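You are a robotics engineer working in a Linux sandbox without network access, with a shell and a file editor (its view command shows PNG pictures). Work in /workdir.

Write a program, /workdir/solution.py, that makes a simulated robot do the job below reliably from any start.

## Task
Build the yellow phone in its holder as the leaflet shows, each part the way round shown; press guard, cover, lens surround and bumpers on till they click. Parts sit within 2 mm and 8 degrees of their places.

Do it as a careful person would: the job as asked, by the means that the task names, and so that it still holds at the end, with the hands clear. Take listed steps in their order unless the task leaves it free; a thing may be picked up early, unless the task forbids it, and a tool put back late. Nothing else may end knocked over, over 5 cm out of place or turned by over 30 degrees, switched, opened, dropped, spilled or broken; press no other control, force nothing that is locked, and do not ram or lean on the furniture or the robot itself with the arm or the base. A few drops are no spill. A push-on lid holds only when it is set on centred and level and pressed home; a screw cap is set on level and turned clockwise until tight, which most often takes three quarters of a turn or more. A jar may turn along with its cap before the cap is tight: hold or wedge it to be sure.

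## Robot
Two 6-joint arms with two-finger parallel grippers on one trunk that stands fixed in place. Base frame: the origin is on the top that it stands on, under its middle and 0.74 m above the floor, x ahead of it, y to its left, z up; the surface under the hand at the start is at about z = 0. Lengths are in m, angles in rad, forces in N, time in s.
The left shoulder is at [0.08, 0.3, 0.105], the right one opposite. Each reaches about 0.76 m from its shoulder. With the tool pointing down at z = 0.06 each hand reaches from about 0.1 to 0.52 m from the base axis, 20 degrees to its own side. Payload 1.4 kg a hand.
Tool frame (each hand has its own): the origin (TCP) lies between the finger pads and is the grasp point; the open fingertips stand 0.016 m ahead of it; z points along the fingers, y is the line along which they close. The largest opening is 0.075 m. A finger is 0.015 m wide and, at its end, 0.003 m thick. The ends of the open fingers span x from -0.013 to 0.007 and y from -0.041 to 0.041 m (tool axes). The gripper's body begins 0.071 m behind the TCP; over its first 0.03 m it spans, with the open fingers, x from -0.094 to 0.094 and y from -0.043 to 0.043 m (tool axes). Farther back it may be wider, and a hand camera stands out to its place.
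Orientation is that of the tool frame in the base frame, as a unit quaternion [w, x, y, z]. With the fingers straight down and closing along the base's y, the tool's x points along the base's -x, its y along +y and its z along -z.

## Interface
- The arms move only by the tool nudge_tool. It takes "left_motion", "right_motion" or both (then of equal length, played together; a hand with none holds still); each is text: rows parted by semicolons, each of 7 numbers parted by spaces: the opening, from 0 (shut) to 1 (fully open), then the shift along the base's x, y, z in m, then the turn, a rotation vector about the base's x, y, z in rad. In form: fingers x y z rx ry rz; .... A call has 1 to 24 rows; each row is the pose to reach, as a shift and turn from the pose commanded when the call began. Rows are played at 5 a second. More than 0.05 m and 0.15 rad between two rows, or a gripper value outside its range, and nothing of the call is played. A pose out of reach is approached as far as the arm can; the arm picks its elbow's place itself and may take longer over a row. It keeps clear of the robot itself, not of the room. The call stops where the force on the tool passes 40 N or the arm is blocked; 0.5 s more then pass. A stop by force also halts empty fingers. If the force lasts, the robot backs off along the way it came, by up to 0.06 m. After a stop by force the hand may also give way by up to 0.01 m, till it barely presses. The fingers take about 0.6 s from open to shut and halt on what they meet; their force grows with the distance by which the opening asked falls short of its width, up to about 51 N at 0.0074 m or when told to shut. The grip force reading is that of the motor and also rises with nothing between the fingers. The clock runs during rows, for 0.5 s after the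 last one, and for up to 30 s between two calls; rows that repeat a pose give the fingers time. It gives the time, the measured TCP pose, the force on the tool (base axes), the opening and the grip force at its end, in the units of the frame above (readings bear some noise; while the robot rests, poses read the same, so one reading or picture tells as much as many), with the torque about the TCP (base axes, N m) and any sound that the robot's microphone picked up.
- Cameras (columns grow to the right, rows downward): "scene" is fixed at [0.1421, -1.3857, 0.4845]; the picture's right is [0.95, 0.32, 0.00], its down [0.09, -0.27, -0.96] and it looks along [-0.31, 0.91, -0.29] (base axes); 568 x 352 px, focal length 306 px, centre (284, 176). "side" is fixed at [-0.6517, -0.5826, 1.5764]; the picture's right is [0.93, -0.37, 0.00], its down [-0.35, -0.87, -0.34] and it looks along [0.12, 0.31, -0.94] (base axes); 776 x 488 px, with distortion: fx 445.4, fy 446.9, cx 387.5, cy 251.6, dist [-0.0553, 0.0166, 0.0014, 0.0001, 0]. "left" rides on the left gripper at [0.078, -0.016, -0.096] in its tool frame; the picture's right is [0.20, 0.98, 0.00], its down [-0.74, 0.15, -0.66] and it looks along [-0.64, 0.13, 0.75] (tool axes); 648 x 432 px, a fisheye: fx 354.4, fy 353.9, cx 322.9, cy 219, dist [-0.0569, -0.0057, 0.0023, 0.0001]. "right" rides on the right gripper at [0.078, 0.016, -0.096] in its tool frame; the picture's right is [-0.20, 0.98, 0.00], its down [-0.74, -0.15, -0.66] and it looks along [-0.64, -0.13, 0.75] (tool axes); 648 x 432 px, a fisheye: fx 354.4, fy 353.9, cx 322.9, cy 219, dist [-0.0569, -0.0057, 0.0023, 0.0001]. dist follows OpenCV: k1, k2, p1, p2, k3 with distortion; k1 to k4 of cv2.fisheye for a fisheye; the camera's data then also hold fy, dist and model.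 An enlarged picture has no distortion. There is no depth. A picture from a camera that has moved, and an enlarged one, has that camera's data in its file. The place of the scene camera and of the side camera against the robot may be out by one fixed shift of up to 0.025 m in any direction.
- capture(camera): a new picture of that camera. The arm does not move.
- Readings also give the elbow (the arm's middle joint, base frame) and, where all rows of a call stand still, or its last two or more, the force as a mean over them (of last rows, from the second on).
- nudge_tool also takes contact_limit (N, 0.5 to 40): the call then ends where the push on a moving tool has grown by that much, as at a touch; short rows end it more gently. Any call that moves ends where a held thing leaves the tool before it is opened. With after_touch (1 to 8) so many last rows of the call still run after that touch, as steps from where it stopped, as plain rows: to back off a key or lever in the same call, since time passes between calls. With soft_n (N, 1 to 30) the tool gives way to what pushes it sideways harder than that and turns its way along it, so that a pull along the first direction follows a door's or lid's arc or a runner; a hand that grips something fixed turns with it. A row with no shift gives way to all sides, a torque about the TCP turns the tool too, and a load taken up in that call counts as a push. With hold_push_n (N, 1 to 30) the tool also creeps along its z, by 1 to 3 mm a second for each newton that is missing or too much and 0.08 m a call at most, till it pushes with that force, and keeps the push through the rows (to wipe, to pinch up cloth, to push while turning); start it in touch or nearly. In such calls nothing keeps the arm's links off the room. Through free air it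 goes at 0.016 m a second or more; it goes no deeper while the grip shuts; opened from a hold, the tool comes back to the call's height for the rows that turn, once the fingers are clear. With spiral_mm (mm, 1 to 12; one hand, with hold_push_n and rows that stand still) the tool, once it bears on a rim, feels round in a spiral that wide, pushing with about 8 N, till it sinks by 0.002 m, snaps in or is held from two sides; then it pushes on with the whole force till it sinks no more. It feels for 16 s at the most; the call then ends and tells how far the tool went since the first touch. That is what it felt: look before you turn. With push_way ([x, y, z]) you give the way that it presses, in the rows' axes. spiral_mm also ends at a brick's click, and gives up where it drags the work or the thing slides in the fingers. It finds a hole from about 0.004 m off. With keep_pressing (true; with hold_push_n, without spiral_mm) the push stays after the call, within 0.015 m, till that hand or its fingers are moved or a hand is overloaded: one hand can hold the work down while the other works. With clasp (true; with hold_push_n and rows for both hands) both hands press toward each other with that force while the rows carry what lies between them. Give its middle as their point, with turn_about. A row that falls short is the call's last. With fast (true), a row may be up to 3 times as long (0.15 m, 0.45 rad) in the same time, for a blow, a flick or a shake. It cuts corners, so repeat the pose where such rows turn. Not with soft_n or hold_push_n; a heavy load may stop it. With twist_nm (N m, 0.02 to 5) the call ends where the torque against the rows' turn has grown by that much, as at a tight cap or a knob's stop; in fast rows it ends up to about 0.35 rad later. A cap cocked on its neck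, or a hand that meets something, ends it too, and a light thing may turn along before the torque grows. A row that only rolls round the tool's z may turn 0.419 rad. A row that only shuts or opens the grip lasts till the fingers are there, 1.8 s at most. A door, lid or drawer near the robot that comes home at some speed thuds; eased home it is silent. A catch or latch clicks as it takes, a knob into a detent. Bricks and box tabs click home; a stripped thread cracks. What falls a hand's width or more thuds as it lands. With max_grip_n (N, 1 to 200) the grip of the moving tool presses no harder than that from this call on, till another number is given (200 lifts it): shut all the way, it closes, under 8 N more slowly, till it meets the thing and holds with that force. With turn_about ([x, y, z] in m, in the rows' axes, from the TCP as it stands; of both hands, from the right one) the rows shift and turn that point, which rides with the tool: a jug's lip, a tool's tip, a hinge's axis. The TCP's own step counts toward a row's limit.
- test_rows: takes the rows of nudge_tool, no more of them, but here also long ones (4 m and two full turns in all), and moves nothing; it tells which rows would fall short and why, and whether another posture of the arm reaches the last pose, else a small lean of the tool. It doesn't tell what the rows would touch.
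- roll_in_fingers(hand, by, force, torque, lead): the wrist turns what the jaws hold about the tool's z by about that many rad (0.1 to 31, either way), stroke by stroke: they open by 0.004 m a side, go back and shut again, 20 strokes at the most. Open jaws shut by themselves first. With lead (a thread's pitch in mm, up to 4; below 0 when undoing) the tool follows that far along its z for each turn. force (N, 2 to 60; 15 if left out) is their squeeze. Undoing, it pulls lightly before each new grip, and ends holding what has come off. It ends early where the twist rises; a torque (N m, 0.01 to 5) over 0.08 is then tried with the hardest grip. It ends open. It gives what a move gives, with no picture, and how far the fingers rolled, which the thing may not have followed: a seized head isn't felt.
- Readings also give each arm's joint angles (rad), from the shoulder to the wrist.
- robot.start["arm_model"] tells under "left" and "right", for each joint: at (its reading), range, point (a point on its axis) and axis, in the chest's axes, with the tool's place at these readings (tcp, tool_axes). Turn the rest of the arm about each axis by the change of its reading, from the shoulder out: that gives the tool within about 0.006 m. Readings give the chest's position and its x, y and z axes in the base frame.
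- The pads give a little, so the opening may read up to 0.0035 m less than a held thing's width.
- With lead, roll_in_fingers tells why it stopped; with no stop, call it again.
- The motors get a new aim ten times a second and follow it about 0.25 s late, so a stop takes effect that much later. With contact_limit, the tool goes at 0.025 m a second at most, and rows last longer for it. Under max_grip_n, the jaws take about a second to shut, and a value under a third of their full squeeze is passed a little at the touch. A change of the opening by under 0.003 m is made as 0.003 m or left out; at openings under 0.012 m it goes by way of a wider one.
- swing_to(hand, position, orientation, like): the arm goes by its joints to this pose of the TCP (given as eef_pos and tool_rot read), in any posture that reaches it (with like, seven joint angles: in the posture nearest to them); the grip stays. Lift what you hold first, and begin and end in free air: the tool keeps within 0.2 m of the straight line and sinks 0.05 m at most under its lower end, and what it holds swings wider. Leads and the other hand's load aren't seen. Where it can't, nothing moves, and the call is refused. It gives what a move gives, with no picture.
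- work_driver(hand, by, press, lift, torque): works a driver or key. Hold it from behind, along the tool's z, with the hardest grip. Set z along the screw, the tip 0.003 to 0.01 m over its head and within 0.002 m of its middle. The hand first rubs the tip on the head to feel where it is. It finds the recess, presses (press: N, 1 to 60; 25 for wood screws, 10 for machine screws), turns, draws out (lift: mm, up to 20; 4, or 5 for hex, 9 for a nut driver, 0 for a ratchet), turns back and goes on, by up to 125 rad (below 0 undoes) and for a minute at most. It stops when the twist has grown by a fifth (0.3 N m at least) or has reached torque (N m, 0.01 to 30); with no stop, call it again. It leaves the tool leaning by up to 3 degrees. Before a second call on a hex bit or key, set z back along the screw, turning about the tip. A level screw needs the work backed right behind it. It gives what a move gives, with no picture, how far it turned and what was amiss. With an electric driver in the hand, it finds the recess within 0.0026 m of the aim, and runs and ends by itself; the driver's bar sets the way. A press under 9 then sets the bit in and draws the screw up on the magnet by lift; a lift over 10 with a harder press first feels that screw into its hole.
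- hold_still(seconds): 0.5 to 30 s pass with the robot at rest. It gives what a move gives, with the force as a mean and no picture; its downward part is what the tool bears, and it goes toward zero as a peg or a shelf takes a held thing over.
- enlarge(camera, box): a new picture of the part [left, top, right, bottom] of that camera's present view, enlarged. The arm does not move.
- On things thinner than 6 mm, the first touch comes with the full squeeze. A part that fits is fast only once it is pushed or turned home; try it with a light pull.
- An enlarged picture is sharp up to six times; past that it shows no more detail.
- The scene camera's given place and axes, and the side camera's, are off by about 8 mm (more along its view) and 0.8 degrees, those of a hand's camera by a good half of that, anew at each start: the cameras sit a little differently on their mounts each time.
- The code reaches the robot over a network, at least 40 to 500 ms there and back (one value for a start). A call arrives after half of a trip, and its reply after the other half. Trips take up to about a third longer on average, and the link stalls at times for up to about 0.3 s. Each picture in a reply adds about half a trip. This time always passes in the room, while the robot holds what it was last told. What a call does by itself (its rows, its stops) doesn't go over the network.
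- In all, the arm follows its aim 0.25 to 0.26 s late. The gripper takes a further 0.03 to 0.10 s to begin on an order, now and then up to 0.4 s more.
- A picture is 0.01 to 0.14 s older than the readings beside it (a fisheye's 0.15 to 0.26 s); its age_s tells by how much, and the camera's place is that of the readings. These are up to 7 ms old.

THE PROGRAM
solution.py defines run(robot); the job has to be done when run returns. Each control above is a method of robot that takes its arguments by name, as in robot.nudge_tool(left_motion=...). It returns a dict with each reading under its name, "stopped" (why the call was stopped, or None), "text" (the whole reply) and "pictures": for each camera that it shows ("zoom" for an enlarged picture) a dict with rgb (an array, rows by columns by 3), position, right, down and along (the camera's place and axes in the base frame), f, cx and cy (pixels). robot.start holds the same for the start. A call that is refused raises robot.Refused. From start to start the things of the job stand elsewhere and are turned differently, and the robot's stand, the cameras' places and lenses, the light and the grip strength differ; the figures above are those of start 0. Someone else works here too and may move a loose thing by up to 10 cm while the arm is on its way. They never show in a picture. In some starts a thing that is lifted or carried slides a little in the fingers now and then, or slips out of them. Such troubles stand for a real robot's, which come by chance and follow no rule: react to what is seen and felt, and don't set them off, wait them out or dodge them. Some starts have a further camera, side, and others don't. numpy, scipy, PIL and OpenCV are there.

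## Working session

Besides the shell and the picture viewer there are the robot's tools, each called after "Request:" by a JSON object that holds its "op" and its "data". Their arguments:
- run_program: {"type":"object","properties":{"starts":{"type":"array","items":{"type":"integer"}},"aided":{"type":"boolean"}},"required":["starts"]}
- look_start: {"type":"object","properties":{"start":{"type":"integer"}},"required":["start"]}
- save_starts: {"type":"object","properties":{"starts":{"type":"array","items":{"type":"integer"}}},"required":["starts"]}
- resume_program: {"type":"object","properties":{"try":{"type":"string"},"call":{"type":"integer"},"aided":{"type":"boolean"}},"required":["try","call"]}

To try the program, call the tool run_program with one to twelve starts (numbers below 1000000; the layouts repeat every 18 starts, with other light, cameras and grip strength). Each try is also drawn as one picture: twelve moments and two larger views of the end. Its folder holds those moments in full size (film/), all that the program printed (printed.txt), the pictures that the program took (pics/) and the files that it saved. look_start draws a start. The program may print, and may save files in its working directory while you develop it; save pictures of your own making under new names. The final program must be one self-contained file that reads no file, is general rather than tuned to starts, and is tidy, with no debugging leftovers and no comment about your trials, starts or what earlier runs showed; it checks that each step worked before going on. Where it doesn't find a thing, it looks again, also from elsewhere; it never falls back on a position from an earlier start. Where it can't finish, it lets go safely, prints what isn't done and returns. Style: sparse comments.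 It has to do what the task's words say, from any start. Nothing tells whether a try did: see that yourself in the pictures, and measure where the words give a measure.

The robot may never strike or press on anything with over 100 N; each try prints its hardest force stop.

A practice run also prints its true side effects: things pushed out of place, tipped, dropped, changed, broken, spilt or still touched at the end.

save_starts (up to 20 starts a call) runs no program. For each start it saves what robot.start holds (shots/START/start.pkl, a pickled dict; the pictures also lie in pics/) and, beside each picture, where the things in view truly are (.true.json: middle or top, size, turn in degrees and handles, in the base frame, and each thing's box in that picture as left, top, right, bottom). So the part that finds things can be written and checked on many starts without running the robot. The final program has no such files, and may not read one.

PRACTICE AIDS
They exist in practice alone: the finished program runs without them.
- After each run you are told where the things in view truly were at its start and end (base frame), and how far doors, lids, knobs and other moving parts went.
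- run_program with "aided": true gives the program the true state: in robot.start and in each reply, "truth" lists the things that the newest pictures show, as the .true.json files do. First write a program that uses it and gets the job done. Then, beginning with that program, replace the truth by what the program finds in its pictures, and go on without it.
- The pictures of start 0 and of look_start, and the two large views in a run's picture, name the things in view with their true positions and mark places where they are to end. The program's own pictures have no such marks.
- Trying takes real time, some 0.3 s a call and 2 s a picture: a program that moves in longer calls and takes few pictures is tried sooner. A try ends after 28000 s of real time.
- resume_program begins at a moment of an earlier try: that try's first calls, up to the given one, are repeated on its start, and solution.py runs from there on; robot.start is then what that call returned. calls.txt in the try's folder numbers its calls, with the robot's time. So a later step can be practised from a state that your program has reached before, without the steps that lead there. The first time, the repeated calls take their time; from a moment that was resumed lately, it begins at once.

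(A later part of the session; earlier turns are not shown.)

```bash
cd /workdir && cat src/e_arm.py src/f_locate.py src/g_parts.py
```

```text
TIP = pose(16.85 * Z)
OPEN, CRUISE = 75.0, 42.0


def reading_pose(reply, side):
    w, x, y, z = reply[side + '_tool_rot']
    return pose(np.array(reply[side + '_eef_pos']) * 1000, Rotation.from_quat([x, y, z, w]).as_matrix()) @ TIP


class Chain:
    """The joints of one arm, as read. Works on stacks of postures too."""

    def __init__(self, start, side):
        m = {k: np.array(v) for k, v in start['arm_model'][side].items()}
        self.used = norm(m['axis']) > 0.5
        self.zero, self.limits = m['at'][self.used], m['range'][self.used]
        chest = np.array(start['chest position']) * 1000
        self.points, self.axes = m['point'][self.used] * 1000 + chest, unit(m['axis'][self.used])
        self.tool = pose(m['tcp'] * 1000 + chest, Rotation.from_matrix(m['tool_axes'].T).as_matrix()) @ TIP

    def forward(self, q):
        """The tool's pose and its Jacobian."""
        T = pose(np.zeros(q.shape[:-1] + (3,)))
        axes, points = [], []
        for i, (axis, point) in enumerate(zip(self.axes, self.points)):
            axes.append(T[..., :3, :3] @ axis)
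            points.append(T[..., :3, :3] @ point + T[..., :3, 3])
            R = turn(axis * (q[..., i:i + 1] - self.zero[i]))
            T = T @ pose(point - R @ point, R)
        T = T @ self.tool
        columns = [np.concatenate([np.cross(a, T[..., :3, 3] - p), a], -1) for a, p in zip(axes, points)]
        return T, np.stack(columns, -1)

    def inverse(self, T, q=None):
        """Joint angles for T, and whether they reach it."""
        if q is None:
            q = np.zeros(T.shape[:-2] + (6,)) + self.zero
            wrist = (T @ (inv(self.tool) @ np.r_[self.points[5], 1]))[..., :3] - self.points[0]
            bearing = np.arctan2(wrist[..., 1], wrist[..., 0])
            roll = np.arctan2(-T[..., 0, 1], T[..., 1, 1]) - bearing
            q[..., 0] = bearing * self.axes[0, 2]
            q[..., 5] = ((roll + np.pi) % (2 * np.pi) - np.pi) * np.sign(self.axes[5, 2])
        for _ in range(16):
            now, J = self.forward(q)
            scale = np.array([1, 1, 1, 200, 200, 200])
            miss, J = gap(T, now) * scale, J * scale[:, None]
            if abs(miss).max() < 0.005:
                break
            Jt = np.swapaxes(J, -1, -2)
            step = np.linalg.solve(Jt @ J + 4 * np.eye(6), Jt @ miss[..., None])[..., 0]
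            q = q + step * np.minimum(1, 0.4 / (abs(step).max(-1, keepdims=True) + 1e-9))
        return q, abs(miss).max(-1) < 0.1

    def margin(self, q):
        """The angle left to a joint's limit, to the stretched elbow or to the robot's own body."""
        T = self.forward(q)[0]
        hand = np.array([(0, 0, 0), (0, 0, -62), (94, 0, -105), (-94, 0, -105)]) @ np.swapaxes(T[..., :3, :3], -1, -2)
        hand += T[..., None, :3, 3]
        own, trunk, other = (norm(hand[..., :2] - self.points[0, :2] * (k * k, k)) for k in (1, 0, -1))
        room = np.minimum(own - (84, 118, 72, 100), np.minimum(trunk - 115, other - (84, 98, 72, 116)))
        room = np.maximum(room, hand[..., 2] - 200).min(-1)
        limits = np.minimum(q - self.limits[:, 0], self.limits[:, 1] - q).min(-1)
        return np.minimum(np.minimum(limits, room / 200), (q[..., 2] - 0.5) / 2)


class Arm:
    """One arm with its camera. Poses are true ones, in the work axes."""

    # Joint offsets, sag of the three pitch joints, the camera's turn on its mount, the base's shift.
    DOUBT = np.r_[8 * DEG, [3 * DEG] * 5, [4 * DEG / 1000] * 3, [0.4 * DEG] * 3, 40, 40, 2]

    def __init__(self, robot, side, relief):
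        self.robot, self.side, self.relief = robot, side, relief
        self.chain = Chain(robot.start, side)
        self.lens = {k: v for k, v in robot.start['pictures'][side].items() if k != 'rgb'}
        self.lens_pose = inv(reading_pose(robot.start, side)) @ self.picture_pose(self.lens)
        self.base = pose()
        self.errors = np.zeros(len(self.DOUBT))
        self.sightings, self.barred = [], []
        self.balance = [np.array([0.455, 1, 1.43])]
        self.local = np.zeros(6)
        self.grip, self.load = OPEN, None
        self.parked = self.clicked = self.height_known = False
        self.note(robot.start)
        self.aim = self.read

    @staticmethod
    def picture_pose(p):
        return pose(p['position'] * 1000, Rotation.from_matrix(np.c_[p['right'], p['down'], p['along']]).as_matrix())

    def note(self, reply):
        self.reply = reply
        joints = np.array(reply[self.side + '_joint angles'])[self.chain.used]
        self.read = reading_pose(reply, self.side)
        # The joints give the orientation more finely than the rounded quaternion.
        self.read[:3, :3] = self.chain.forward(joints)[0][:3, :3]
        self.q = self.chain.inverse(self.read, joints)[0]
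        self.opening = reply[self.side + '_opening'] * 1000
        self.force = np.array(reply[self.side + '_ft_force'])
        self.clicked |= any('heard' in line and ('snap' in line or 'click' in line) for line in reply['text'].split('\n'))

    def bend(self, q, errors):
        bend = np.zeros(q.shape) + errors[:6]
        bend[..., 1:4] += errors[6:9] * self.chain.forward(q)[1][..., 2, 1:4]
        return bend

    def true_pose(self, q, errors):
        return self.base @ pose(errors[12:]) @ self.chain.forward(q + self.bend(q, errors))[0]

    def mount(self, errors):
        return pose(R=turn(errors[9:12])) @ self.lens_pose

    @property
    def tool(self):
        return shifted(self.true_pose(self.q, self.errors), self.local[:3], self.local[3:])

    @property
    def camera(self):
        return self.tool @ self.mount(self.errors)

    def joints_for(self, T):
        """The readings at which the tool truly is at T, and their margin to the limits."""
        T = inv(self.base @ pose(self.errors[12:])) @ shifted(T, -self.local[:3], -self.local[3:])
        true, reached = self.chain.inverse(T)
        q = true - self.bend(true - self.bend(true, self.errors), self.errors)
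        return q, np.where(reached, self.chain.margin(q), -9)

    def ease(self, T):
        """The margin at poses; there is none near a pose that the robot would not take."""
        margin = self.joints_for(T)[1]
        for bar in self.barred:
            margin[(norm(T[:, :2, 3] - bar[:2, 3]) < 25) & ((T * bar)[:, :3, :3].sum((1, 2)) > 2.85)] = -9
        return margin

    def bar(self, T):
        self.barred.append(T)
        raise Trouble(f'the {self.side} hand did not get to {T[:3, 3].round()}')

    def calibrate(self):
        """Fits the arm's errors to the camera poses that were seen."""
        q, seen, weights = (np.array(column) for column in zip(*self.sightings))

        def misses(errors):
            tools = self.true_pose(q, errors)
            miss = weights @ gap(seen @ inv(self.mount(errors)), tools)[..., None]
            return np.r_[miss.ravel(), errors / self.DOUBT]

        self.errors = least_squares(misses, self.errors, x_scale=self.DOUBT, loss='soft_l1', f_scale=2.5).x

    def play(self, path, grip=None, **options):
        """Plays read poses as rows, and keeps track of what is commanded."""
        grips = np.broadcast_to(self.grip if grip is None else grip, len(path))
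        steps = gap(np.array(path) @ inv(TIP), self.aim @ inv(TIP)) / [1000, 1000, 1000, 1, 1, 1]
        rows = ';'.join(' '.join(f'{v:.5f}' for v in (g / OPEN, *s)) for g, s in zip(grips, steps))
        self.note(self.robot.nudge_tool(**{self.side + '_motion': rows}, **options))
        whole = not (self.reply['stopped'] or 'out of reach' in self.reply['text'])
        self.aim, self.grip, self.parked = path[-1] if whole else self.read, grips[-1], False
        if self.load and self.opening < self.load.least:
            self.load = None
            raise Slipped('it slipped out of the fingers', self.tool[:3, 3])
        return whole

    def reading_for(self, T):
        q, margin = self.joints_for(T)
        if margin < -0.1:
            raise Trouble(f'the {self.side} hand cannot reach {T[..., :3, 3].round()}')
        return self.chain.forward(q)[0]

    def line(self, T, grip=None, pace=30.0, rest=0, **options):
        """A short straight move."""
        step = gap(self.reading_for(T), self.aim)
        n = int(np.clip(np.ceil(max(norm(step[:3]) / pace, norm(step[3:]) / 0.12)), 1, 24 - rest))
        path = [shifted(self.aim, *(step * k / n).reshape(2, 3)) for k in range(1, n + 1)]
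        return self.play(path + path[-1:] * rest, grip, **options)

    def travel(self, T, grip=None, rest=1):
        """A move by the joints that sinks no lower than its ends and climbs over what is in the way."""
        self.local = np.zeros(6)
        outline = np.vstack([hand_points(0, self.opening, 2)[::3], PALM] + ([self.load.outline] if self.load else []))
        goal, share = self.reading_for(T), np.linspace(0, 1, 200)
        for _ in range(4):
            q0, q1 = self.chain.inverse(self.aim, self.q)[0], self.chain.inverse(goal)[0]
            q = q0 + (q1 - q0) * share[:, None]
            true = self.true_pose(q, self.errors)
            rise = true[0, 2, 3] + (true[-1, 2, 3] - true[0, 2, 3]) * share - true[:, 2, 3]
            need = self.relief.lift(shifted(true, rise[:, None] * Z), outline, COVER_TOP + 5) + 4
            climb = np.clip((need - 200 * abs(share - share[:, None])).max(1), 0, 400 * np.minimum(share, 1 - share))
            path = shifted(self.chain.forward(q)[0], (rise + climb)[:, None] * Z)
            steps = gap(path[1:] @ inv(TIP), path[:-1] @ inv(TIP))
            length = np.r_[0, np.cumsum(np.maximum(norm(steps[:, :3]) / (30 if self.load else 42), norm(steps[:, 3:]) / 0.12))]
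            n = max(int(np.ceil(length[-1])), 1)
            rows = list(path[np.searchsorted(length, length[-1] * np.arange(1, n) / n)]) + [goal] * (1 + rest)
            if self.play(rows[:24], grip) and len(rows) <= 24:
                return
        self.bar(T)

    def rise(self, height, grip=None, pace=12.0):
        """Draws the hand up, keeping the fingers in their own planes."""
        way = Z - self.tool[:3, 1] * self.tool[2, 1]
        poses = shifted(self.tool, np.linspace(1, 0.1, 10)[:, None] * height * way / way[2])
        self.line(poses[np.argmax(self.joints_for(poses)[1] > -0.02)], grip, pace)

    def circle(self, T, radii, rise=0.7):
        """Goes round T at the given radii."""
        angles = np.arange(len(radii)) * np.pi / 2
        ways = np.c_[np.cos(angles), np.sin(angles), rise * np.cos(angles + 1)] * np.array(radii)[:, None]
        return self.play(list(shifted(self.reading_for(T), ways)))

    def settle(self, T, within=0.45):
        """Comes to rest at T; dying circles free the joints from their friction."""
        for _ in range(4):
            self.circle(T, np.linspace(4, 0, 16))
            miss = gap(self.aim, self.read)
            if norm(miss[:3]) < within:
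                return
            self.aim = shifted(self.aim, *-miss.reshape(2, 3) / (1 + 2.25 / (miss[:3] @ miss[:3])))

    def fingers(self, grip, **options):
        return self.play([self.aim] * 2, grip, **options)

    def look(self, point=None, radius=40.0):
        """A picture of the whole view, or an enlarged one of so many mm round a point."""
        if point is None:
            return View(self.robot.capture(camera=self.side)['pictures'][self.side], self.camera)
        whole = View(self.lens, self.camera)
        size = np.array(self.robot.start['pictures'][self.side]['rgb'].shape[1::-1])
        half = np.clip(radius * whole.f[0] / norm(point - whole.eye), 54, 200)
        middle = np.clip(whole.project(np.asarray(point, float)), half, size - half)
        area = [int(v) for v in (*(middle - half), *(middle + half))]
        return View(self.robot.enlarge(camera=self.side, box=area)['pictures']['zoom'], self.camera)

    def hand_solids(self, tool=None, margin=0.5):
        return placed(finger_solids(self.opening, margin), self.tool if tool is None else tool)

    def hand_hulls(self, tool):
        return [apply(tool, points) for points in finger_hulls(self.opening, 0.3)]

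    def find_fingers(self):
        """Sets the camera's place on the hand from a picture of the open fingers."""
        view = self.look(self.tool[:3, 3], 58)
        view.T = self.lens_pose
        points, tangents, outward = finger_edges(OPEN)

        def edges(T):
            return (apply(T, points), tangents @ T[:3, :3].T, outward @ T[:3, :3].T, np.ones(len(points)),
                    lambda inner, _, outer: (outer - inner).mean(-1) * (inner.max(-1) < 150))

        fits = [Fit(view, edges, pose(shift), [4, 4, 4] + [0.45 * DEG] * 3, (6, 4, 2, 1, 0.6, 0.4), pose())
                for shift in (0 * X, 4 * X, -4 * X, 4 * Y, -4 * Y)]
        best = max(fits, key=lambda fit: fit.support)
        if best.support > 0.7:
            self.lens_pose = inv(best.T) @ self.lens_pose
        return best.support > 0.7

    def fit_rig(self, view, doubt, reaches, trust=(1, 0.2, 0), covered=False, others=()):
        """The tool's pose that puts the rim, the mat's edge and its grid where the view shows them."""
        tool, hand = view.T @ inv(self.mount(self.errors)), finger_solids(self.opening, 0.7)

        def edges(A):
            T = A @ inv(tool)
            eye = apply(inv(T), view.eye)
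            sets = rim_edges(eye, covered), mat_edges(eye), GRID
            rows = np.vstack([np.c_[s, np.full(len(s), k)] for k, s in enumerate(sets) if trust[k]])
            points = apply(T, rows[:, :3])
            rows = rows[view.inside(view.project(points)) & (unit(points - view.eye) @ view.T[:3, 2] > 0.65)]
            rows = rows[~hidden(rows[:, :3], eye, placed(hand, inv(T) @ tool) + list(others))]
            normals, kind = rows[:, 3:6] @ T[:3, :3].T, rows[:, 6].astype(int)
            return (apply(T, rows[:, :3]), np.cross(T[:3, 2], normals), normals, np.array(trust)[kind],
                    rig_contrast(kind))

        fit = Fit(view, edges, tool, doubt, reaches, grain=0.2 if trust[2] else 0)
        fit.T = tool @ inv(fit.T) @ tool
        return fit

    def note_sighting(self, fit):
        """Adds a pose that was seen to the calibration."""
        play = np.diag([0.6, 0.6, 0.4, 0.12 * DEG, 0.12 * DEG, 0.12 * DEG]) ** 2
        seen = inv(fit.information + np.diag([1e-4] * 3 + [1] * 3))
        self.sightings.append((self.q, fit.T @ self.mount(self.errors), np.linalg.cholesky(inv(play + seen)).T))
        self.calibrate()


def find_phone(arm):
    """Candidates for the phone's pose in the present axes, from the yellow ring in a wide view."""
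    view = arm.look()
    mm = 2.0
    colours, points, seen = view.from_above(arm.tool[:3, 3] * (1, 1, 0) + Z * RIM, (700, 700), mm)
    yellow = np.clip(yellowness(colours) / 60 - 0.5, 0, 1) * seen
    yellow = cv2.GaussianBlur(yellow.astype(np.float32), (0, 0), 1.2)
    grid = np.stack(np.mgrid[-45:46, -45:46, :1], -1).reshape(-1, 3) * mm
    found = []
    for yaw in np.arange(-90, 90, 6) * DEG:
        depth = clearance(grid @ turn(Z * yaw), [OUTER.planes()[:-2]]).reshape(91, 91)
        ring, beside = abs(depth + 2) < 4, (depth < -10) | (abs(depth - 12) < 4)
        match = cv2.filter2D(yellow, -1, ring / ring.sum() - beside / beside.sum(), borderType=cv2.BORDER_CONSTANT)
        cell = np.unravel_index(match.argmax(), match.shape)
        found.append((match.max(), pose(points[cell] * (1, 1, 0), turn(Z * yaw))))
    return view, [T for _, T in sorted(found, key=lambda f: -f[0])[:4]]


def facing(arm, point, height, roll=0.0, leans=(0, 0.2, -0.25, 0.4, -0.5, 0.6, 0.8)):
    """A tool pose that points at the point from that far, leaning no more than it has to, or None."""
    way = point - apply(arm.base, arm.chain.points[0])
    bearing = turn(Z * np.arctan2(way[1], way[0]))
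    R = bearing @ turn(-Y * np.array(leans)[:, None]) @ turn(Z * roll) @ DOWN
    poses = pose(point - R[:, :, 2] * height, R)
    clear = arm.relief.lift(poses, hand_points(0, OPEN, 0), COVER_TOP) < -8
    good = np.flatnonzero((arm.ease(poses) > 0.08) & clear)
    return poses[good[0]] if len(good) else None


def park(arm):
    if not arm.parked:
        out = 1 if arm.side == 'left' else -1
        if arm.tool[2, 3] < 70:
            arm.rise(80 - arm.tool[2, 3], pace=25)
        arm.travel(arm.base @ pose((240, 420 * out, 150), turn(Z * 0.6 * out) @ DOWN), OPEN, rest=0)
        arm.parked = True


def settle_in(arm):
    """Finds the phone, and learns where the arm, its camera and its fingers truly are."""
    out = 1 if arm.side == 'left' else -1
    reaches = (12, 8, 5, 3, 1.5, 1, 0.7)
    fingers_found = False
    for x, y, yaw in ((270, 110, -0.65), (300, 250, -0.2), (200, 20, -1.0), (380, 150, -0.4)) * 2:
        arm.travel(pose((x, y * out, 130), turn(Z * yaw * out) @ DOWN), OPEN)
        fingers_found = fingers_found or arm.find_fingers()
        view, candidates = find_phone(arm)
        fits = []
        for T in candidates:
            arm.base = inv(T)
            view.T = arm.camera
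            fits.append((arm.fit_rig(view, [15] * 3 + [4 * DEG] * 3, reaches), arm.base))
        fit, arm.base = max(fits, key=lambda f: f[0].count)
        if fingers_found and fit.support > 0.7 and fit.count > 150:
            break
        arm.base = pose()
    else:
        raise Trouble(f'the {arm.side} hand did not find the phone')
    whole = fit.T @ inv(arm.read)
    spin = turn(Z * np.arctan2(whole[1, 0], whole[0, 0]))
    arm.base = pose((fit.T[:3, 3] - spin @ arm.read[:3, 3]) * (1, 1, 0), spin)
    arm.note_sighting(fit)
    for y, height, roll, lean in ((30, 50, 0, 0.45), (40, 50, 1.2, 0), (40, 45, 0, 0), (20, 55, -1.2, 0)):
        T = facing(arm, np.array([0, y * out, RIM]), height, roll, lean + np.array([0, 0.2, 0.4]))
        if T is not None:
            arm.travel(T)
            fit = arm.fit_rig(arm.look(), [6] * 3 + [1.5 * DEG] * 3, reaches)
            if fit.support > 0.7:
                arm.note_sighting(fit)


DARK, SLATE, SILVER, TABLE, PALE, WHITE, RED, ORANGE, AMBER, GOLD, GREEN, NAVY = range(1, 13)
COVER_TOP = LEDGE + 3
STUDS = [(23.6 * i, 60 * j) for j in (1, -1) for i in (1, -1)]


class Kind:
    """A kind of part. Its own axes are those it has in the phone, from the middle of its underside.

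    The mouth is the height over its place at which it meets what takes it.
    """

    def __init__(self, name, places, symmetry, blocks, mouth=PARTITION - FLOOR, clicks=False, walls=None):
        self.name, self.symmetry, self.mouth, self.clicks = name, symmetry, mouth, clicks
        self.places = [pose(p) for p in places]
        self.body = blocks[0]
        self.size = np.r_[2 * self.body.half, max(b.z[1] for b in blocks)]
        self.radius = norm(self.body.half)
        self.middle = Z * self.size[2] / 2
        self.chunky = self.size[2] > 0.3 * self.size[:2].min()
        self.step = np.clip(self.radius / 16, 0.6, 1.5)
        self.shape = Shape(blocks, self.step, np.clip(self.radius / 7, 1.1, 2.6), walls)
        self.sparse = Shape(blocks, 9, self.radius / 4.5, walls).faces
        self.colours = sorted({b.colour for b in blocks if b.colour})
        self.hull = np.vstack([b.hull() for b in blocks])


def disc(diameter, z, colour, **more):
    return Block((diameter, diameter), z, colour, corner=diameter / 2, **more)


LOGIC = Kind('logic board', [(0, 34.43, FLOOR)], 1, [
    Block((54.6, 25), (0, 1.2), GREEN, corner=1),
    Block((22, 23), (1.2, 3), SILVER, at=(15.2, 0)), Block((6, 22.8), (1.2, 3), DARK, at=(-22, 0)),
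    Block((12.6, 12.6), (1.2, 3), DARK, at=(-4.8, 5)), Block((8, 8), (1.2, 3), DARK, at=(-8, -7.5))])
BLUE = Kind('blue camera', [(-8.75, 56.95, FLOOR)], 4, [
    Block((12, 12), (0, 6.05), NAVY, bevel=0.3), disc(8.4, (6.05, 7.8), DARK, bevel=0.2)])
LARGE = Kind('large camera', [(7.27, 56.95, FLOOR)], 4, [
    Block((15, 15), (0, 5.8), SILVER, bevel=0.3), disc(11.1, (5.8, 7.5), DARK, bevel=0.2)])
EARPIECE = Kind('earpiece', [(-22.21, 56.95, FLOOR)], 2, [
    Block((10, 15), (0, 5.55), RED, bevel=0.3), Block((5.1, 10.1), (5.55, 5.55), DARK, corner=2.55)])
SELFIE = Kind('selfie camera', [(22.27, 56.95, FLOOR)], 4, [
    Block((10, 10), (0, 5.65), AMBER, bevel=0.3), Block((7.5, 7.5), (5.65, 6.1), GOLD)])
PORT = Kind('port board', [(0, -53.59, FLOOR)], 1, [
    Block((16, 21), (0, 1.05), GREEN, corner=1), Block((12, 4), (1.05, 3), DARK, at=(0, 6.5)),
    Block((8.7, 7.2), (1.05, 4.05), SILVER, at=(0, -6.2), corner=1.2, bevel=0.8)])
SPEAKER = Kind('loudspeaker', [(18.88, -53.59, FLOOR)], 2, [
    Block((16.4, 21), (0, 7.1), DARK, bevel=0.4), Block((10.1, 14.1), (7.1, 7.1), PALE, corner=2)])
MOTOR = Kind('vibration motor', [(-19.01, -53.59, FLOOR)], 2, [
    Block((9, 16), (0, 5.35), SILVER, bevel=0.4), Block((8.8, 5.1), (5.35, 5.35), WHITE)])
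GUARD = Kind('guard', [(0, 34.43, PARTITION)], 2, [Block((55, 28.1), (0, 3.5), WHITE, corner=1.6)] + [
    Block((2.35, 16), (3.5, 3.5), None, at=(x, 0), corner=1.17) for x in (-15, -5, 5, 15)], 1.5, True)
BATTERY = Kind('battery', [(0, -10.55, FLOOR)], 1, [
    Block((54.6, 60), (0, 7.6), DARK, bevel=0.3), Block((54, 6.7), (7.6, 7.6), ORANGE, at=(0, 26.35))])
COVER = Kind('cover', [(0, 0, LEDGE)], 1, [
    Block((59.4, 133.9), (0, 3), SLATE, corner=5.3), Block((28, 13), (3, 5), DARK, at=(0, 55.1), corner=3)] + [
    disc(4.9, (3, 5), SILVER, at=at, bevel=0.4) for at in STUDS], RIM - LEDGE, True)
SURROUND = Kind('lens surround', [(0, 55.1, COVER_TOP)], 2, [
    Block((33.9, 18.8), (0, 3.45), SILVER, corner=5.3),
    Block((28.9, 13.8), (0, 3.45), None, corner=3.3, hollow=True)], 2, True, [
    box(-13, 13, 6.9, 9.4, 0, 3.45), box(-13, 13, -9.4, -6.9, 0, 3.45),
    box(14.45, 16.95, -5.5, 5.5, 0, 3.45), box(-16.95, -14.45, -5.5, 5.5, 0, 3.45)])
BUMPER = Kind('bumper', [(*at, COVER_TOP) for at in STUDS], 0, [
    disc(10.45, (0, 4.95), ORANGE), disc(8.2, (4.95, 5.8), ORANGE, bevel=0.3)], 2, True)
# In the leaflet's order.
KINDS = [LOGIC, BLUE, LARGE, EARPIECE, SELFIE, PORT, SPEAKER, MOTOR, GUARD, BATTERY, COVER, SURROUND, BUMPER]
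```

```bash
cd /workdir && cat src/h_bench.py src/i_sight.py
```

```text
class Part:
    def __init__(self, kind, T):
        self.kind, self.T, self.seated = kind, T, False
        self.worth = self.share = self.support = 0.0

    @property
    def middle(self):
        return apply(self.T, self.kind.middle)

    @property
    def solids(self):
        return placed(self.kind.shape.solids, self.T)

    @property
    def sure(self):
        return self.seated or self.support > 0.5 and self.worth > 20 * self.kind.radius

    @property
    def flat(self):
        return abs(self.T[2, :3]).max() > 0.9997 or (self.kind is BUMPER and abs(self.T[2, 2]) < 0.025)

    @property
    def bottom(self):
        return apply(self.T, self.kind.hull)[:, 2].min()


class Relief:
    """The height of everything that is in the hands' way, on a fine grid."""

    CORNER, CELL = np.array([-400, -520]), 0.5

    def __init__(self, z=None):
        self.z = np.zeros((1800, 2080), np.float32) if z is None else z.copy()

    def paint(self, points, height, cut=False):
        cells = (points[:, :2] - self.CORNER) / self.CELL - 0.5
        low = np.clip(cells.min(0).astype(int) - 1, 0, None)
        area = self.z[low[0]:int(cells[:, 0].max()) + 2, low[1]:int(cells[:, 1].max()) + 2]
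        if area.size:
            mask = np.zeros(area.shape, np.uint8)
            cv2.fillConvexPoly(mask, cv2.convexHull((16 * (cells - low)[:, ::-1]).astype(np.int32)), 1, shift=4)
            area[mask > 0] = height if cut else np.maximum(area[mask > 0], height)

    def add(self, part):
        for block in part.kind.shape.blocks:
            if block.z[1] > block.z[0] and not block.hollow:
                points = apply(part.T, block.hull())
                self.paint(points, points[:, 2].max())

    def at(self, points):
        cells = ((points[..., :2] - self.CORNER) / self.CELL).astype(int)
        return self.z[np.clip(cells[..., 0], 0, len(self.z) - 1), np.clip(cells[..., 1], 0, self.z.shape[1] - 1)]

    def lift(self, poses, points, floor=0.0):
        """How far the points, carried by each pose, have to rise to be clear."""
        points = points @ np.swapaxes(poses[..., :3, :3], -1, -2) + poses[..., None, :3, 3]
        return (np.maximum(self.at(points), floor) - points[..., 2]).max(-1)


class Bench:
    """What is known of the work place."""

    def __init__(self):
        self.parts, self.stands, self.leaflet = [], [], None
        self.fixed = Relief()
        self.fixed.paint(MAT.hull(), MAT_TOP)
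        for block in HOLDER + [OUTER]:
            self.fixed.paint(block.hull(), block.z[1])
        self.fixed.paint(INNER.hull(), LEDGE, cut=True)
        self.fixed.paint(BAY.hull(), PARTITION, cut=True)
        for kind in (LOGIC, BATTERY):
            self.fixed.paint(apply(kind.places[0], kind.hull * 0.95), FLOOR, cut=True)

    def add_leaflet(self, foot):
        """The leaflet leans back from its foot, away from the robot."""
        self.leaflet = apply(foot, [(LEAFLET_LEAN * max(z - LEAFLET_FOOT, 0), y, z)
                                    for z in np.linspace(0, 265, 40) for y in (-214, 214)])
        for depth in np.arange(0, 190, 1.0):
            self.fixed.paint(apply(foot, [(x, y, 0) for x in (depth - 0.5, 200) for y in (-216, 216)]),
                             LEAFLET_FOOT + 1.04 * depth / LEAFLET_LEAN + 1)

    def lacks(self, kind):
        return sum(part.kind is kind for part in self.parts) < len(kind.places)

    def add(self, part):
        self.parts.append(part)
        if abs(part.T[2, 3] - STAND) < 1 and part.flat and self.fixed.at(part.middle) <= MAT_TOP and not any(
                norm(bar.mean(0) - part.middle) < 0.7 * part.kind.radius for bar in self.stands):
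            self.add_stand(part)

    def add_stand(self, part):
        """A flat part that lies raised has two bars under it, which stay."""
        size = part.kind.size[:2]
        long = size == size.max()
        for end in (0.29, -0.29):
            bar = Block(np.where(long, 5, size + (8 if part.kind is SURROUND else -5)), (MAT_TOP - STAND, 0), None,
                        at=long * size * end)
            self.stands.append(apply(part.T, bar.hull()))
            self.fixed.paint(self.stands[-1], STAND)

    def relief(self, *without):
        relief = Relief(self.fixed.z)
        for part in self.parts:
            if part not in without:
                relief.add(part)
        return relief

    def solids(self, near, reach, *without):
        """What may hide things round a point."""
        solids = [s for part in self.parts if part not in without
                  and norm(part.middle[:2] - near[:2]) < reach + part.kind.radius for s in part.solids]
        if OUTER.covers(near[None])[0] and near[2] < COVER_TOP:
            solids += WALLS
        return solids + [MAT.planes()] * int(near[2] < MAT_TOP - 1)

    def scenery(self, without):
        """Known things as corner points, their colours, and whether they hide all that came before."""
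        greys = [DARK, SLATE, SILVER, PALE, WHITE]
        if self.leaflet is not None:
            yield self.leaflet[4:], ALL_COLOURS, False
            yield self.leaflet[:6], greys, False
        for points in self.stands + [block.hull() for block in HOLDER]:
            yield points, greys[2:], False
        yield OUTER.hull(), greys + [ORANGE, AMBER, GOLD], False
        yield BAY.hull()[:4], greys, True
        for kind in (LOGIC, BATTERY):
            yield apply(kind.places[0], kind.body.hull()[:4] * 0.8), greys[2:], True
        for part in sorted(self.parts, key=lambda part: part.middle[2]):
            if part not in without:
                yield apply(part.T, part.kind.hull), part.kind.colours + [SILVER] * (part.kind is BATTERY), False
                if part.kind is COVER:
                    yield apply(part.T, COVER.body.hull() * 0.7), [SLATE, DARK], True


# Per colour: log brightness against the mat's, log red / green, log blue / green; then their spreads.
TINTS = np.array([
    (-0.05, -0.72, 0.34, 0.35, 0.07, 0.05), (-0.85, -0.06, 0.05, 0.22, 0.07, 0.08), (-0.45, -0.07, 0.05, 0.2, 0.05, 0.05),
    (0.27, -0.05, 0.02, 0.25, 0.05, 0.045), (0.12, 0.04, -0.12, 0.35, 0.035, 0.035), (0.0, -0.03, 0.01, 0.17, 0.05, 0.045),
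    (0.47, -0.02, -0.01, 0.18, 0.04, 0.04), (-0.28, 0.82, -0.03, 0.22, 0.15, 0.12), (-0.1, 0.52, -0.95, 0.25, 0.09, 0.24),
    (-0.2, 0.36, -0.68, 0.25, 0.08, 0.2), (-0.12, 0.19, -0.8, 0.25, 0.06, 0.16), (-0.52, -0.92, -0.42, 0.25, 0.17, 0.1),
    (-0.43, -0.48, 0.64, 0.25, 0.1, 0.1)])
BLUE_MAT = 0
ALL_COLOURS = range(len(TINTS))


def tint_density(tint, colour, side):
    """The log density of a colour; side faces are darker, and bluer above the mat."""
    mean, spread = TINTS[colour, :3], np.diag(TINTS[colour, 3:] ** 2)
    if side:
        bounce = np.array([-0.06, -0.19, 0.14])
        mean, spread = mean + bounce - 0.42 * X, 1.3 * spread + np.outer(bounce, bounce)
    root = np.linalg.cholesky(inv(spread)).T
    far = cv2.transform(tint, np.c_[root, -root @ mean])
    return np.float32(np.log(np.linalg.det(root))) - 4.5 * np.log1p(cv2.transform(far * far, np.ones((1, 3)) / 6))


def measure_tint(view, balance):
    """Brightness and colour of each pixel, freed from the light; the mat in view updates the balance."""
    rgb = view.smooth(0.7)
    small = rgb[4::8, 4::8]
    r, g, b = np.moveaxis(small, -1, 0) + 1
    mat = (g > 1.6 * r) & (b > 1.12 * g) & (b < 1.7 * g) & (g > 40) & (b < 250)
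    if mat.sum() > 300:
        balance.append(np.median(small[mat] / g[mat, None], 0))
    gains = ((0.455, 1, 1.43) / np.median(balance, 0)).astype(np.float32)
    r, g, b = np.moveaxis(small * gains, -1, 0) + 1
    table = (abs(r / g - 1.04) < 0.05) & (abs(b / g - 0.88) < 0.05)
    weight = (mat | table).astype(np.float32) + 1e-6
    light = np.log(g / np.where(table, 1.19, 1)).astype(np.float32)
    overall = (light * weight).sum() / weight.sum()
    near = [cv2.GaussianBlur(a, (0, 0), 7) for a in (weight * (light - overall), weight)]
    light = cv2.resize(overall + near[0] / (near[1] + 0.05), rgb.shape[1::-1])
    logs = np.log(rgb * gains * (120 / np.exp(light))[..., None] + 8) - np.float32(np.log(128))
    return cv2.transform(logs, np.array([[1 / 3] * 3, [1, -1, 0], [0, -1, 1]]))


def fit_part(view, kind, T, doubt, reaches, others=(), prior=None):
    def edges(T):
        points, tangents, outward, rim, _ = kind.shape.visible_edges(T, view.eye, others)
        return points, tangents, outward, np.where(rim, 1, 0.5), lambda inner, _, outer: norm(
            (inner - outer) * np.sqrt(200 / (inner + outer + 20).mean(-1, keepdims=True)))

    return Fit(view, edges, T, doubt, reaches, prior)


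def doubt_in(T, shifts, turns):
    """A covariance from spreads (mm, degrees) along the axes of T."""
    R = np.kron(np.eye(2), T[:3, :3])
    return R * np.r_[shifts, np.array(turns) * DEG] ** 2 @ R.T


def attitudes(kind, leaning):
    """The orientations to try for a part."""
    if leaning:
        k = np.arange(120) + 0.5
        tips = np.arccos(1 - k / 60)[:, None] * np.c_[np.cos(2.4 * k), np.sin(2.4 * k), 0 * k]
        spins = np.arange(0, 360 / (kind.symmetry or 360), 15) * DEG
        return (turn(tips)[:, None] @ turn(Z * spins[:, None])).reshape(-1, 3, 3)
    sides = [(0 * X, kind.symmetry or 360), (np.pi * X, kind.symmetry or 360)]
    if kind.chunky:
        sides += [(np.pi / 2 * axis, 1) for axis in (X, Y)[:1 + (kind.symmetry == 2)]]
    step = 10 if kind.radius < 20 else 5
    return np.array([turn(Z * yaw * DEG) @ turn(tip) for tip, n in sides for yaw in np.arange(0, 360 / n, step)])


class Sight:
    """Looks for parts in a view, against what is known to be there already."""

    def __init__(self, view, arm, bench, without=()):
        self.view, self.bench, self.without = view, bench, without
        self.relief = bench.relief(*without)
        self.hand = arm.hand_solids(view.T @ inv(arm.mount(arm.errors)))
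        self.known = np.zeros(view.rgb.shape[:2], np.uint16)
        for points, colours, alone in bench.scenery(without):
            self.mark(points, colours, alone)
        for points in arm.hand_hulls(view.T @ inv(arm.mount(arm.errors))):
            self.mark(points, ALL_COLOURS)
        tint = measure_tint(view, arm.balance)
        self.density = np.array([[tint_density(tint, c, side) for c in ALL_COLOURS] for side in (0, 1)])
        self.weigh()

    def mark(self, points, colours, alone=False):
        """Notes the colours that a known thing brings into the picture."""
        points = points[unit(points - self.view.eye) @ self.view.T[:3, 2] > 0.1]
        if len(points) > 2:
            mask = np.zeros(self.known.shape, np.uint8)
            cv2.fillConvexPoly(mask, cv2.convexHull(self.view.project(points).astype(np.int32)), 1)
            mask = (mask if alone else cv2.dilate(mask, np.ones((7, 7), np.uint8))) > 0
            self.known[mask] = sum(1 << c for c in set(colours)) | self.known[mask] * (not alone)

    def weigh(self):
        ground = np.maximum(self.density[0, [BLUE_MAT, TABLE]].max(0), 0.5)
        for c in ALL_COLOURS:
            ground = np.where(self.known & (1 << c), np.maximum(ground, self.density[:, c].max(0)), ground)
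        self.evidence = np.clip((self.density - ground) / 3, -1, 1)
        self.evidence[:, :, self.known == sum(1 << c for c in ALL_COLOURS)] = 0
        # Silver that does not face up mirrors whatever is near.
        self.evidence[1, SILVER] = np.maximum(self.evidence[0, SILVER], -0.15)
        self.evidence[..., [0, -1], :] = self.evidence[..., [0, -1]] = 0

    def agree(self, colours, up, uv):
        """The evidence for colours at pixels."""
        h, w = self.known.shape
        u, v = np.clip(uv[..., 0] + 0.5, 0, w - 1).astype(int), np.clip(uv[..., 1] + 0.5, 0, h - 1).astype(int)
        return self.evidence.ravel()[(((up < 0.8) * len(TINTS) + colours) * h + v) * w + u]

    def clues(self, kind, middle, size):
        """Points whose surroundings show the colours of a part."""
        axes = [np.arange(-s / 2, s / 2, 1.5) for s in size]
        points = np.stack(np.meshgrid(*axes, [0], indexing='ij'), -1)[:, :, 0] + (*middle[:2], MAT_TOP + 4)
        best = self.evidence[:, kind.colours].max((0, 1))
        found = np.maximum(sample(cv2.blur(best, (3, 3)), self.view.project(points)), 0) * self.view.sees(points)
        mean = cv2.GaussianBlur(found.astype(np.float32), (0, 0), kind.radius / 3.3)
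        peak = (mean == cv2.dilate(mean, np.ones((int(kind.radius) // 2 * 2 + 1,) * 2))) & (mean > 0.12)
        alone = mean - cv2.GaussianBlur(mean, (0, 0), kind.radius / 1.2)
        return points[peak & (alone > 0.05)][np.argsort(-alone[peak & (alone > 0.05)])]

    def rests(self, kind, point, R):
        """The poses on the ray through a point in which a part, turned by R, rests on something."""
        under = -((kind.hull - kind.middle) @ R[2]).min()
        levels = np.arange(32, -1, -0.25)
        ray = (point - self.view.eye) / (point - self.view.eye)[2]
        ground = self.relief.at(point + ray * (levels + under - point[2])[:, None])
        levels = set(ground[abs(ground - levels) < 0.2])
        if MAT_TOP in levels and not kind.chunky and R[2, 2] > 0.99:
            levels.add(STAND)
        return [pose(point + ray * (z + under - point[2]) - R @ kind.middle, R) for z in levels]

    def colour_scores(self, kind, faces, R, point, steps):
        """How much of the picture a part explains, for each step from the point and each orientation."""
        normals = faces[:, 3:6] @ np.swapaxes(R, 1, 2)
        weight = faces[:, 6] * np.maximum(normals @ unit(self.view.eye - point), 0)
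        shown = np.argsort(-weight, 1)[:, :len(faces) * 6 // 10]
        uv = self.view.project((faces[shown, :3] - kind.middle) @ np.swapaxes(R, 1, 2) + point)
        weight, up = np.take_along_axis(weight, shown, 1), np.take_along_axis(normals[..., 2], shown, 1)
        shifts = self.view.project(point + steps) - self.view.project(point)
        return np.array([(weight * self.agree(faces[shown, 7].astype(int), up, uv + s)).sum(1) for s in shifts])

    def lattice(self, n, spread):
        return np.stack(np.mgrid[-n:n + 1, -n:n + 1], -1).reshape(-1, 2) * spread / n @ self.view.T[:3, :2].T

    def guesses(self, kind, point, spread, R, axes, most):
        """The distinct poses near a point that fit the colours best, refined by turns about the axes."""
        steps = self.lattice(4 if len(R) < 400 else 3, spread)
        scores = self.colour_scores(kind, kind.sparse, R, point, steps)
        least = max(0.6 * scores.max(), 0.03 * np.prod(kind.size[:2]))
        while scores.max() > least and (most := most - 1) >= 0:
            k, m = np.unravel_index(scores.argmax(), scores.shape)
            scores[:, (R * R[m]).sum((1, 2)) > 2.6] = 0
            middle, best = point + steps[k], R[m]
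            for size in (1, 0.6, 0.35):
                turns = turn(np.vstack([0 * Z, axes, -axes]) * size * 9 * DEG / max(kind.radius / 15, 1)) @ best
                fine = self.lattice(1, size * spread / 6)
                near = self.colour_scores(kind, kind.shape.faces, turns, middle, fine)
                k, m = np.unravel_index(near.argmax(), near.shape)
                middle, best = middle + fine[k], turns[m]
            yield middle, best

    def judge(self, kind, T, doubt, reaches, prior=None):
        """A part fitted to the edges, with how much of the picture it explains and how well."""
        others = self.hand + self.bench.solids(T[:3, 3], 25 + kind.radius, *self.without)
        fit = fit_part(self.view, kind, T, doubt, reaches, others, prior)
        part = Part(kind, fit.T)
        points, area, colours, up = kind.shape.visible_faces(fit.T, self.view.eye, others)
        uv = self.view.project(points)
        area = area * self.view.inside(uv)
        colour = area @ self.agree(colours, up, uv)
        part.share, part.support = colour / (area.sum() + 0.2 * np.prod(kind.size[:2])), fit.support
        part.worth = colour + 2.5 * fit.count * kind.step * (2 * fit.support - 0.6)
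        return part

    def right_end(self, part):
        """Turns a bumper over if the end that shows has a hole and should not, or the other way round."""
        facing = unit(self.view.eye - part.middle) @ part.T[:3, 2]
        if part.kind is not BUMPER or abs(facing) < 0.22:
            return part
        top_shows = facing > 0
        angles = np.arange(0, 360, 15)[:, None] * DEG
        rings = np.hstack([np.cos(angles), np.sin(angles), 0 * angles]) * np.array([1, 2, 3.7])[:, None, None]
        points = apply(part.T, rings + top_shows * BUMPER.size[2] * Z)
        red = sample(self.view.smooth(0.7), self.view.project(points))[..., 0]
        if (np.percentile(red[:2], 30) < 0.78 * np.median(red[2])) == top_shows:
            part.T = part.T @ pose(BUMPER.size[2] * Z, turn(np.pi * X))
        return part

    def lying(self, kind, point, spread, most=3):
        """The best fits of a part that lies flat near a point."""
        doubt = doubt_in(pose(), (1.5, 1.5, 0.2), (0.2, 0.2, 5))
        parts = [self.judge(kind, T, doubt, kind.step * np.array([2, 1.2, 0.7, 0.4]))
                 for middle, R in self.guesses(kind, point, spread, attitudes(kind, False), Z[None], most)
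                 for T in self.rests(kind, middle, R)]
        if kind is BUMPER:
            parts = [self.judge(kind, self.right_end(part).T, doubt, (0.7, 0.4)) for part in parts]
        return parts

    def follow(self, part, spread, doubt, axis=Z):
        """A part found again near its pose; it may have turned a little about the axis."""
        kind = part.kind
        turns = turn(axis * np.arange(-2, 3)[:, None] * 8 * DEG / max(kind.radius / 15, 1)) @ part.T[:3, :3]
        starts = [part.T] + [pose(middle - R @ kind.middle, R)
                             for middle, R in self.guesses(kind, part.middle, spread, turns, axis[None], 1)]
        reaches = kind.step * np.array([2, 1.2, 0.7, 0.4])
        return by_worth(self.right_end(self.judge(kind, T, doubt, reaches, part.T)) for T in starts)[0]

    def propped(self, kind, T):
        """A free fit, moved along the line of sight till the part touches what is under it."""
        T = self.judge(kind, T, doubt_in(pose(), (2, 2, 2), (10, 10, 10)), kind.step * np.array([2.5, 1.6, 1])).T
        ray = unit(apply(T, kind.middle) - self.view.eye)
        poses = shifted(T, np.arange(-25, 25, 0.25)[:, None] * ray)
        T = poses[np.argmax(self.relief.lift(poses, kind.shape.faces[:, :3]) > 0.4)]
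        part = self.judge(kind, T, doubt_in(pose(), (1, 1, 0.3), (5, 5, 5)), (1, 0.7, 0.4))
        return self.right_end(part)

    def examine(self, kinds, point, spread):
        """Fits of these kinds of part near a point, best first; leaning ones too if none lies clearly flat."""
        found = by_worth(part for kind in kinds for part in self.lying(kind, point, spread, 5))
        if not found or found[0].support < 0.8:
            starts = [(part.kind, part.T) for part in found[:2]] + [
                (kind, pose(middle - R @ kind.middle, R)) for kind in kinds if kind.chunky
                for middle, R in self.guesses(kind, point, spread, attitudes(kind, True), np.eye(3), 10)]
            found = by_worth(found + [self.propped(*start) for start in starts])
        return found


def agreed(sights, parts):
    """The fits that all the sights together bear out best, each as the last sight shows it."""
    for part in parts:
        doubt = doubt_in(pose(), (1.5, 1.5, 0.2), (0.2, 0.2, 4)) if part.flat else doubt_in(pose(), [1.5] * 3, [4] * 3)
        fits = [part]
        for sight in sights:
            reaches = part.kind.step * np.array([3, 2, 1.2, 0.7, 0.4])
            fits.append(sight.right_end(sight.judge(part.kind, fits[-1].T, doubt, reaches)))
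        fits[-1].worth = np.mean([fit.worth for fit in fits[1:]])
        fits[-1].support = np.mean([fit.support for fit in fits[1:]])
        yield fits[-1]


def by_worth(parts):
    """The parts, best first; a leaning one has to be clearly better than one that lies flat."""
    return sorted(parts, key=lambda part: -part.worth * (1 if part.flat else 0.85))


def find_leaflet(views):
    """The pose of the leaflet's foot, where the paper begins behind the mat, or None."""
    steps, count = 0, 0
    for view in views:
        colours, points, seen = view.from_above((225, 0, LEAFLET_FOOT), (110, 640), 1.0)
        light = np.log(colours[..., 0] + 10)
        seen = seen[4:] & seen[:-4] & (norm(points[4:] - view.eye) < 400)
        steps += np.clip(light[4:] - light[:-4], -0.1, 0.3) * (colours[:-4, :, 2] < 1.15 * colours[:-4, :, 0]) * seen
        count += seen
    steps = (steps - 0.1 * count) / np.maximum(count, 1)
    best = 20, None
    for slope in np.arange(-0.1, 0.1, 0.004):
        rows = np.arange(len(steps))[:, None] + (slope * points[0, :, 1]).round().astype(int)
        sums = np.take_along_axis(steps, np.clip(rows, 0, len(steps) - 1), 0).cumsum(1)
        score = sums[:, 420:] - sums[:, :-420]
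        score[np.argmax(score.max(1) > 0.6 * score.max()) + 3:] = 0
        i, j = np.unravel_index(score.argmax(), score.shape)
        if score[i, j] > best[0]:
            foot = pose((points[i + 2, 0, 0], 0, 0), turn(-Z * slope))
            best = score[i, j], foot @ pose(Y * points[0, j + 210, 1])
    return best[1]


def overlap(a, b):
    """Whether two found parts claim the same room."""
    def inside(p, q):
        return (abs(apply(inv(p.T), q.middle) - p.kind.middle) < p.kind.middle + p.kind.size * (0.5, 0.5, 0) + 4).all()
    return inside(a, b) or inside(b, a)


def sift(sight, kinds, middle, size):
    """All fits of these kinds of part that a view suggests."""
    found = []
    for kind in kinds:
        for point in sight.clues(kind, middle, size)[:6 if kind.radius < 15 else 2]:
            found += sight.lying(kind, point, 3 + kind.radius / 4)
    return [part for part in found if part.share > 0.1 and part.support > 0.25]
```

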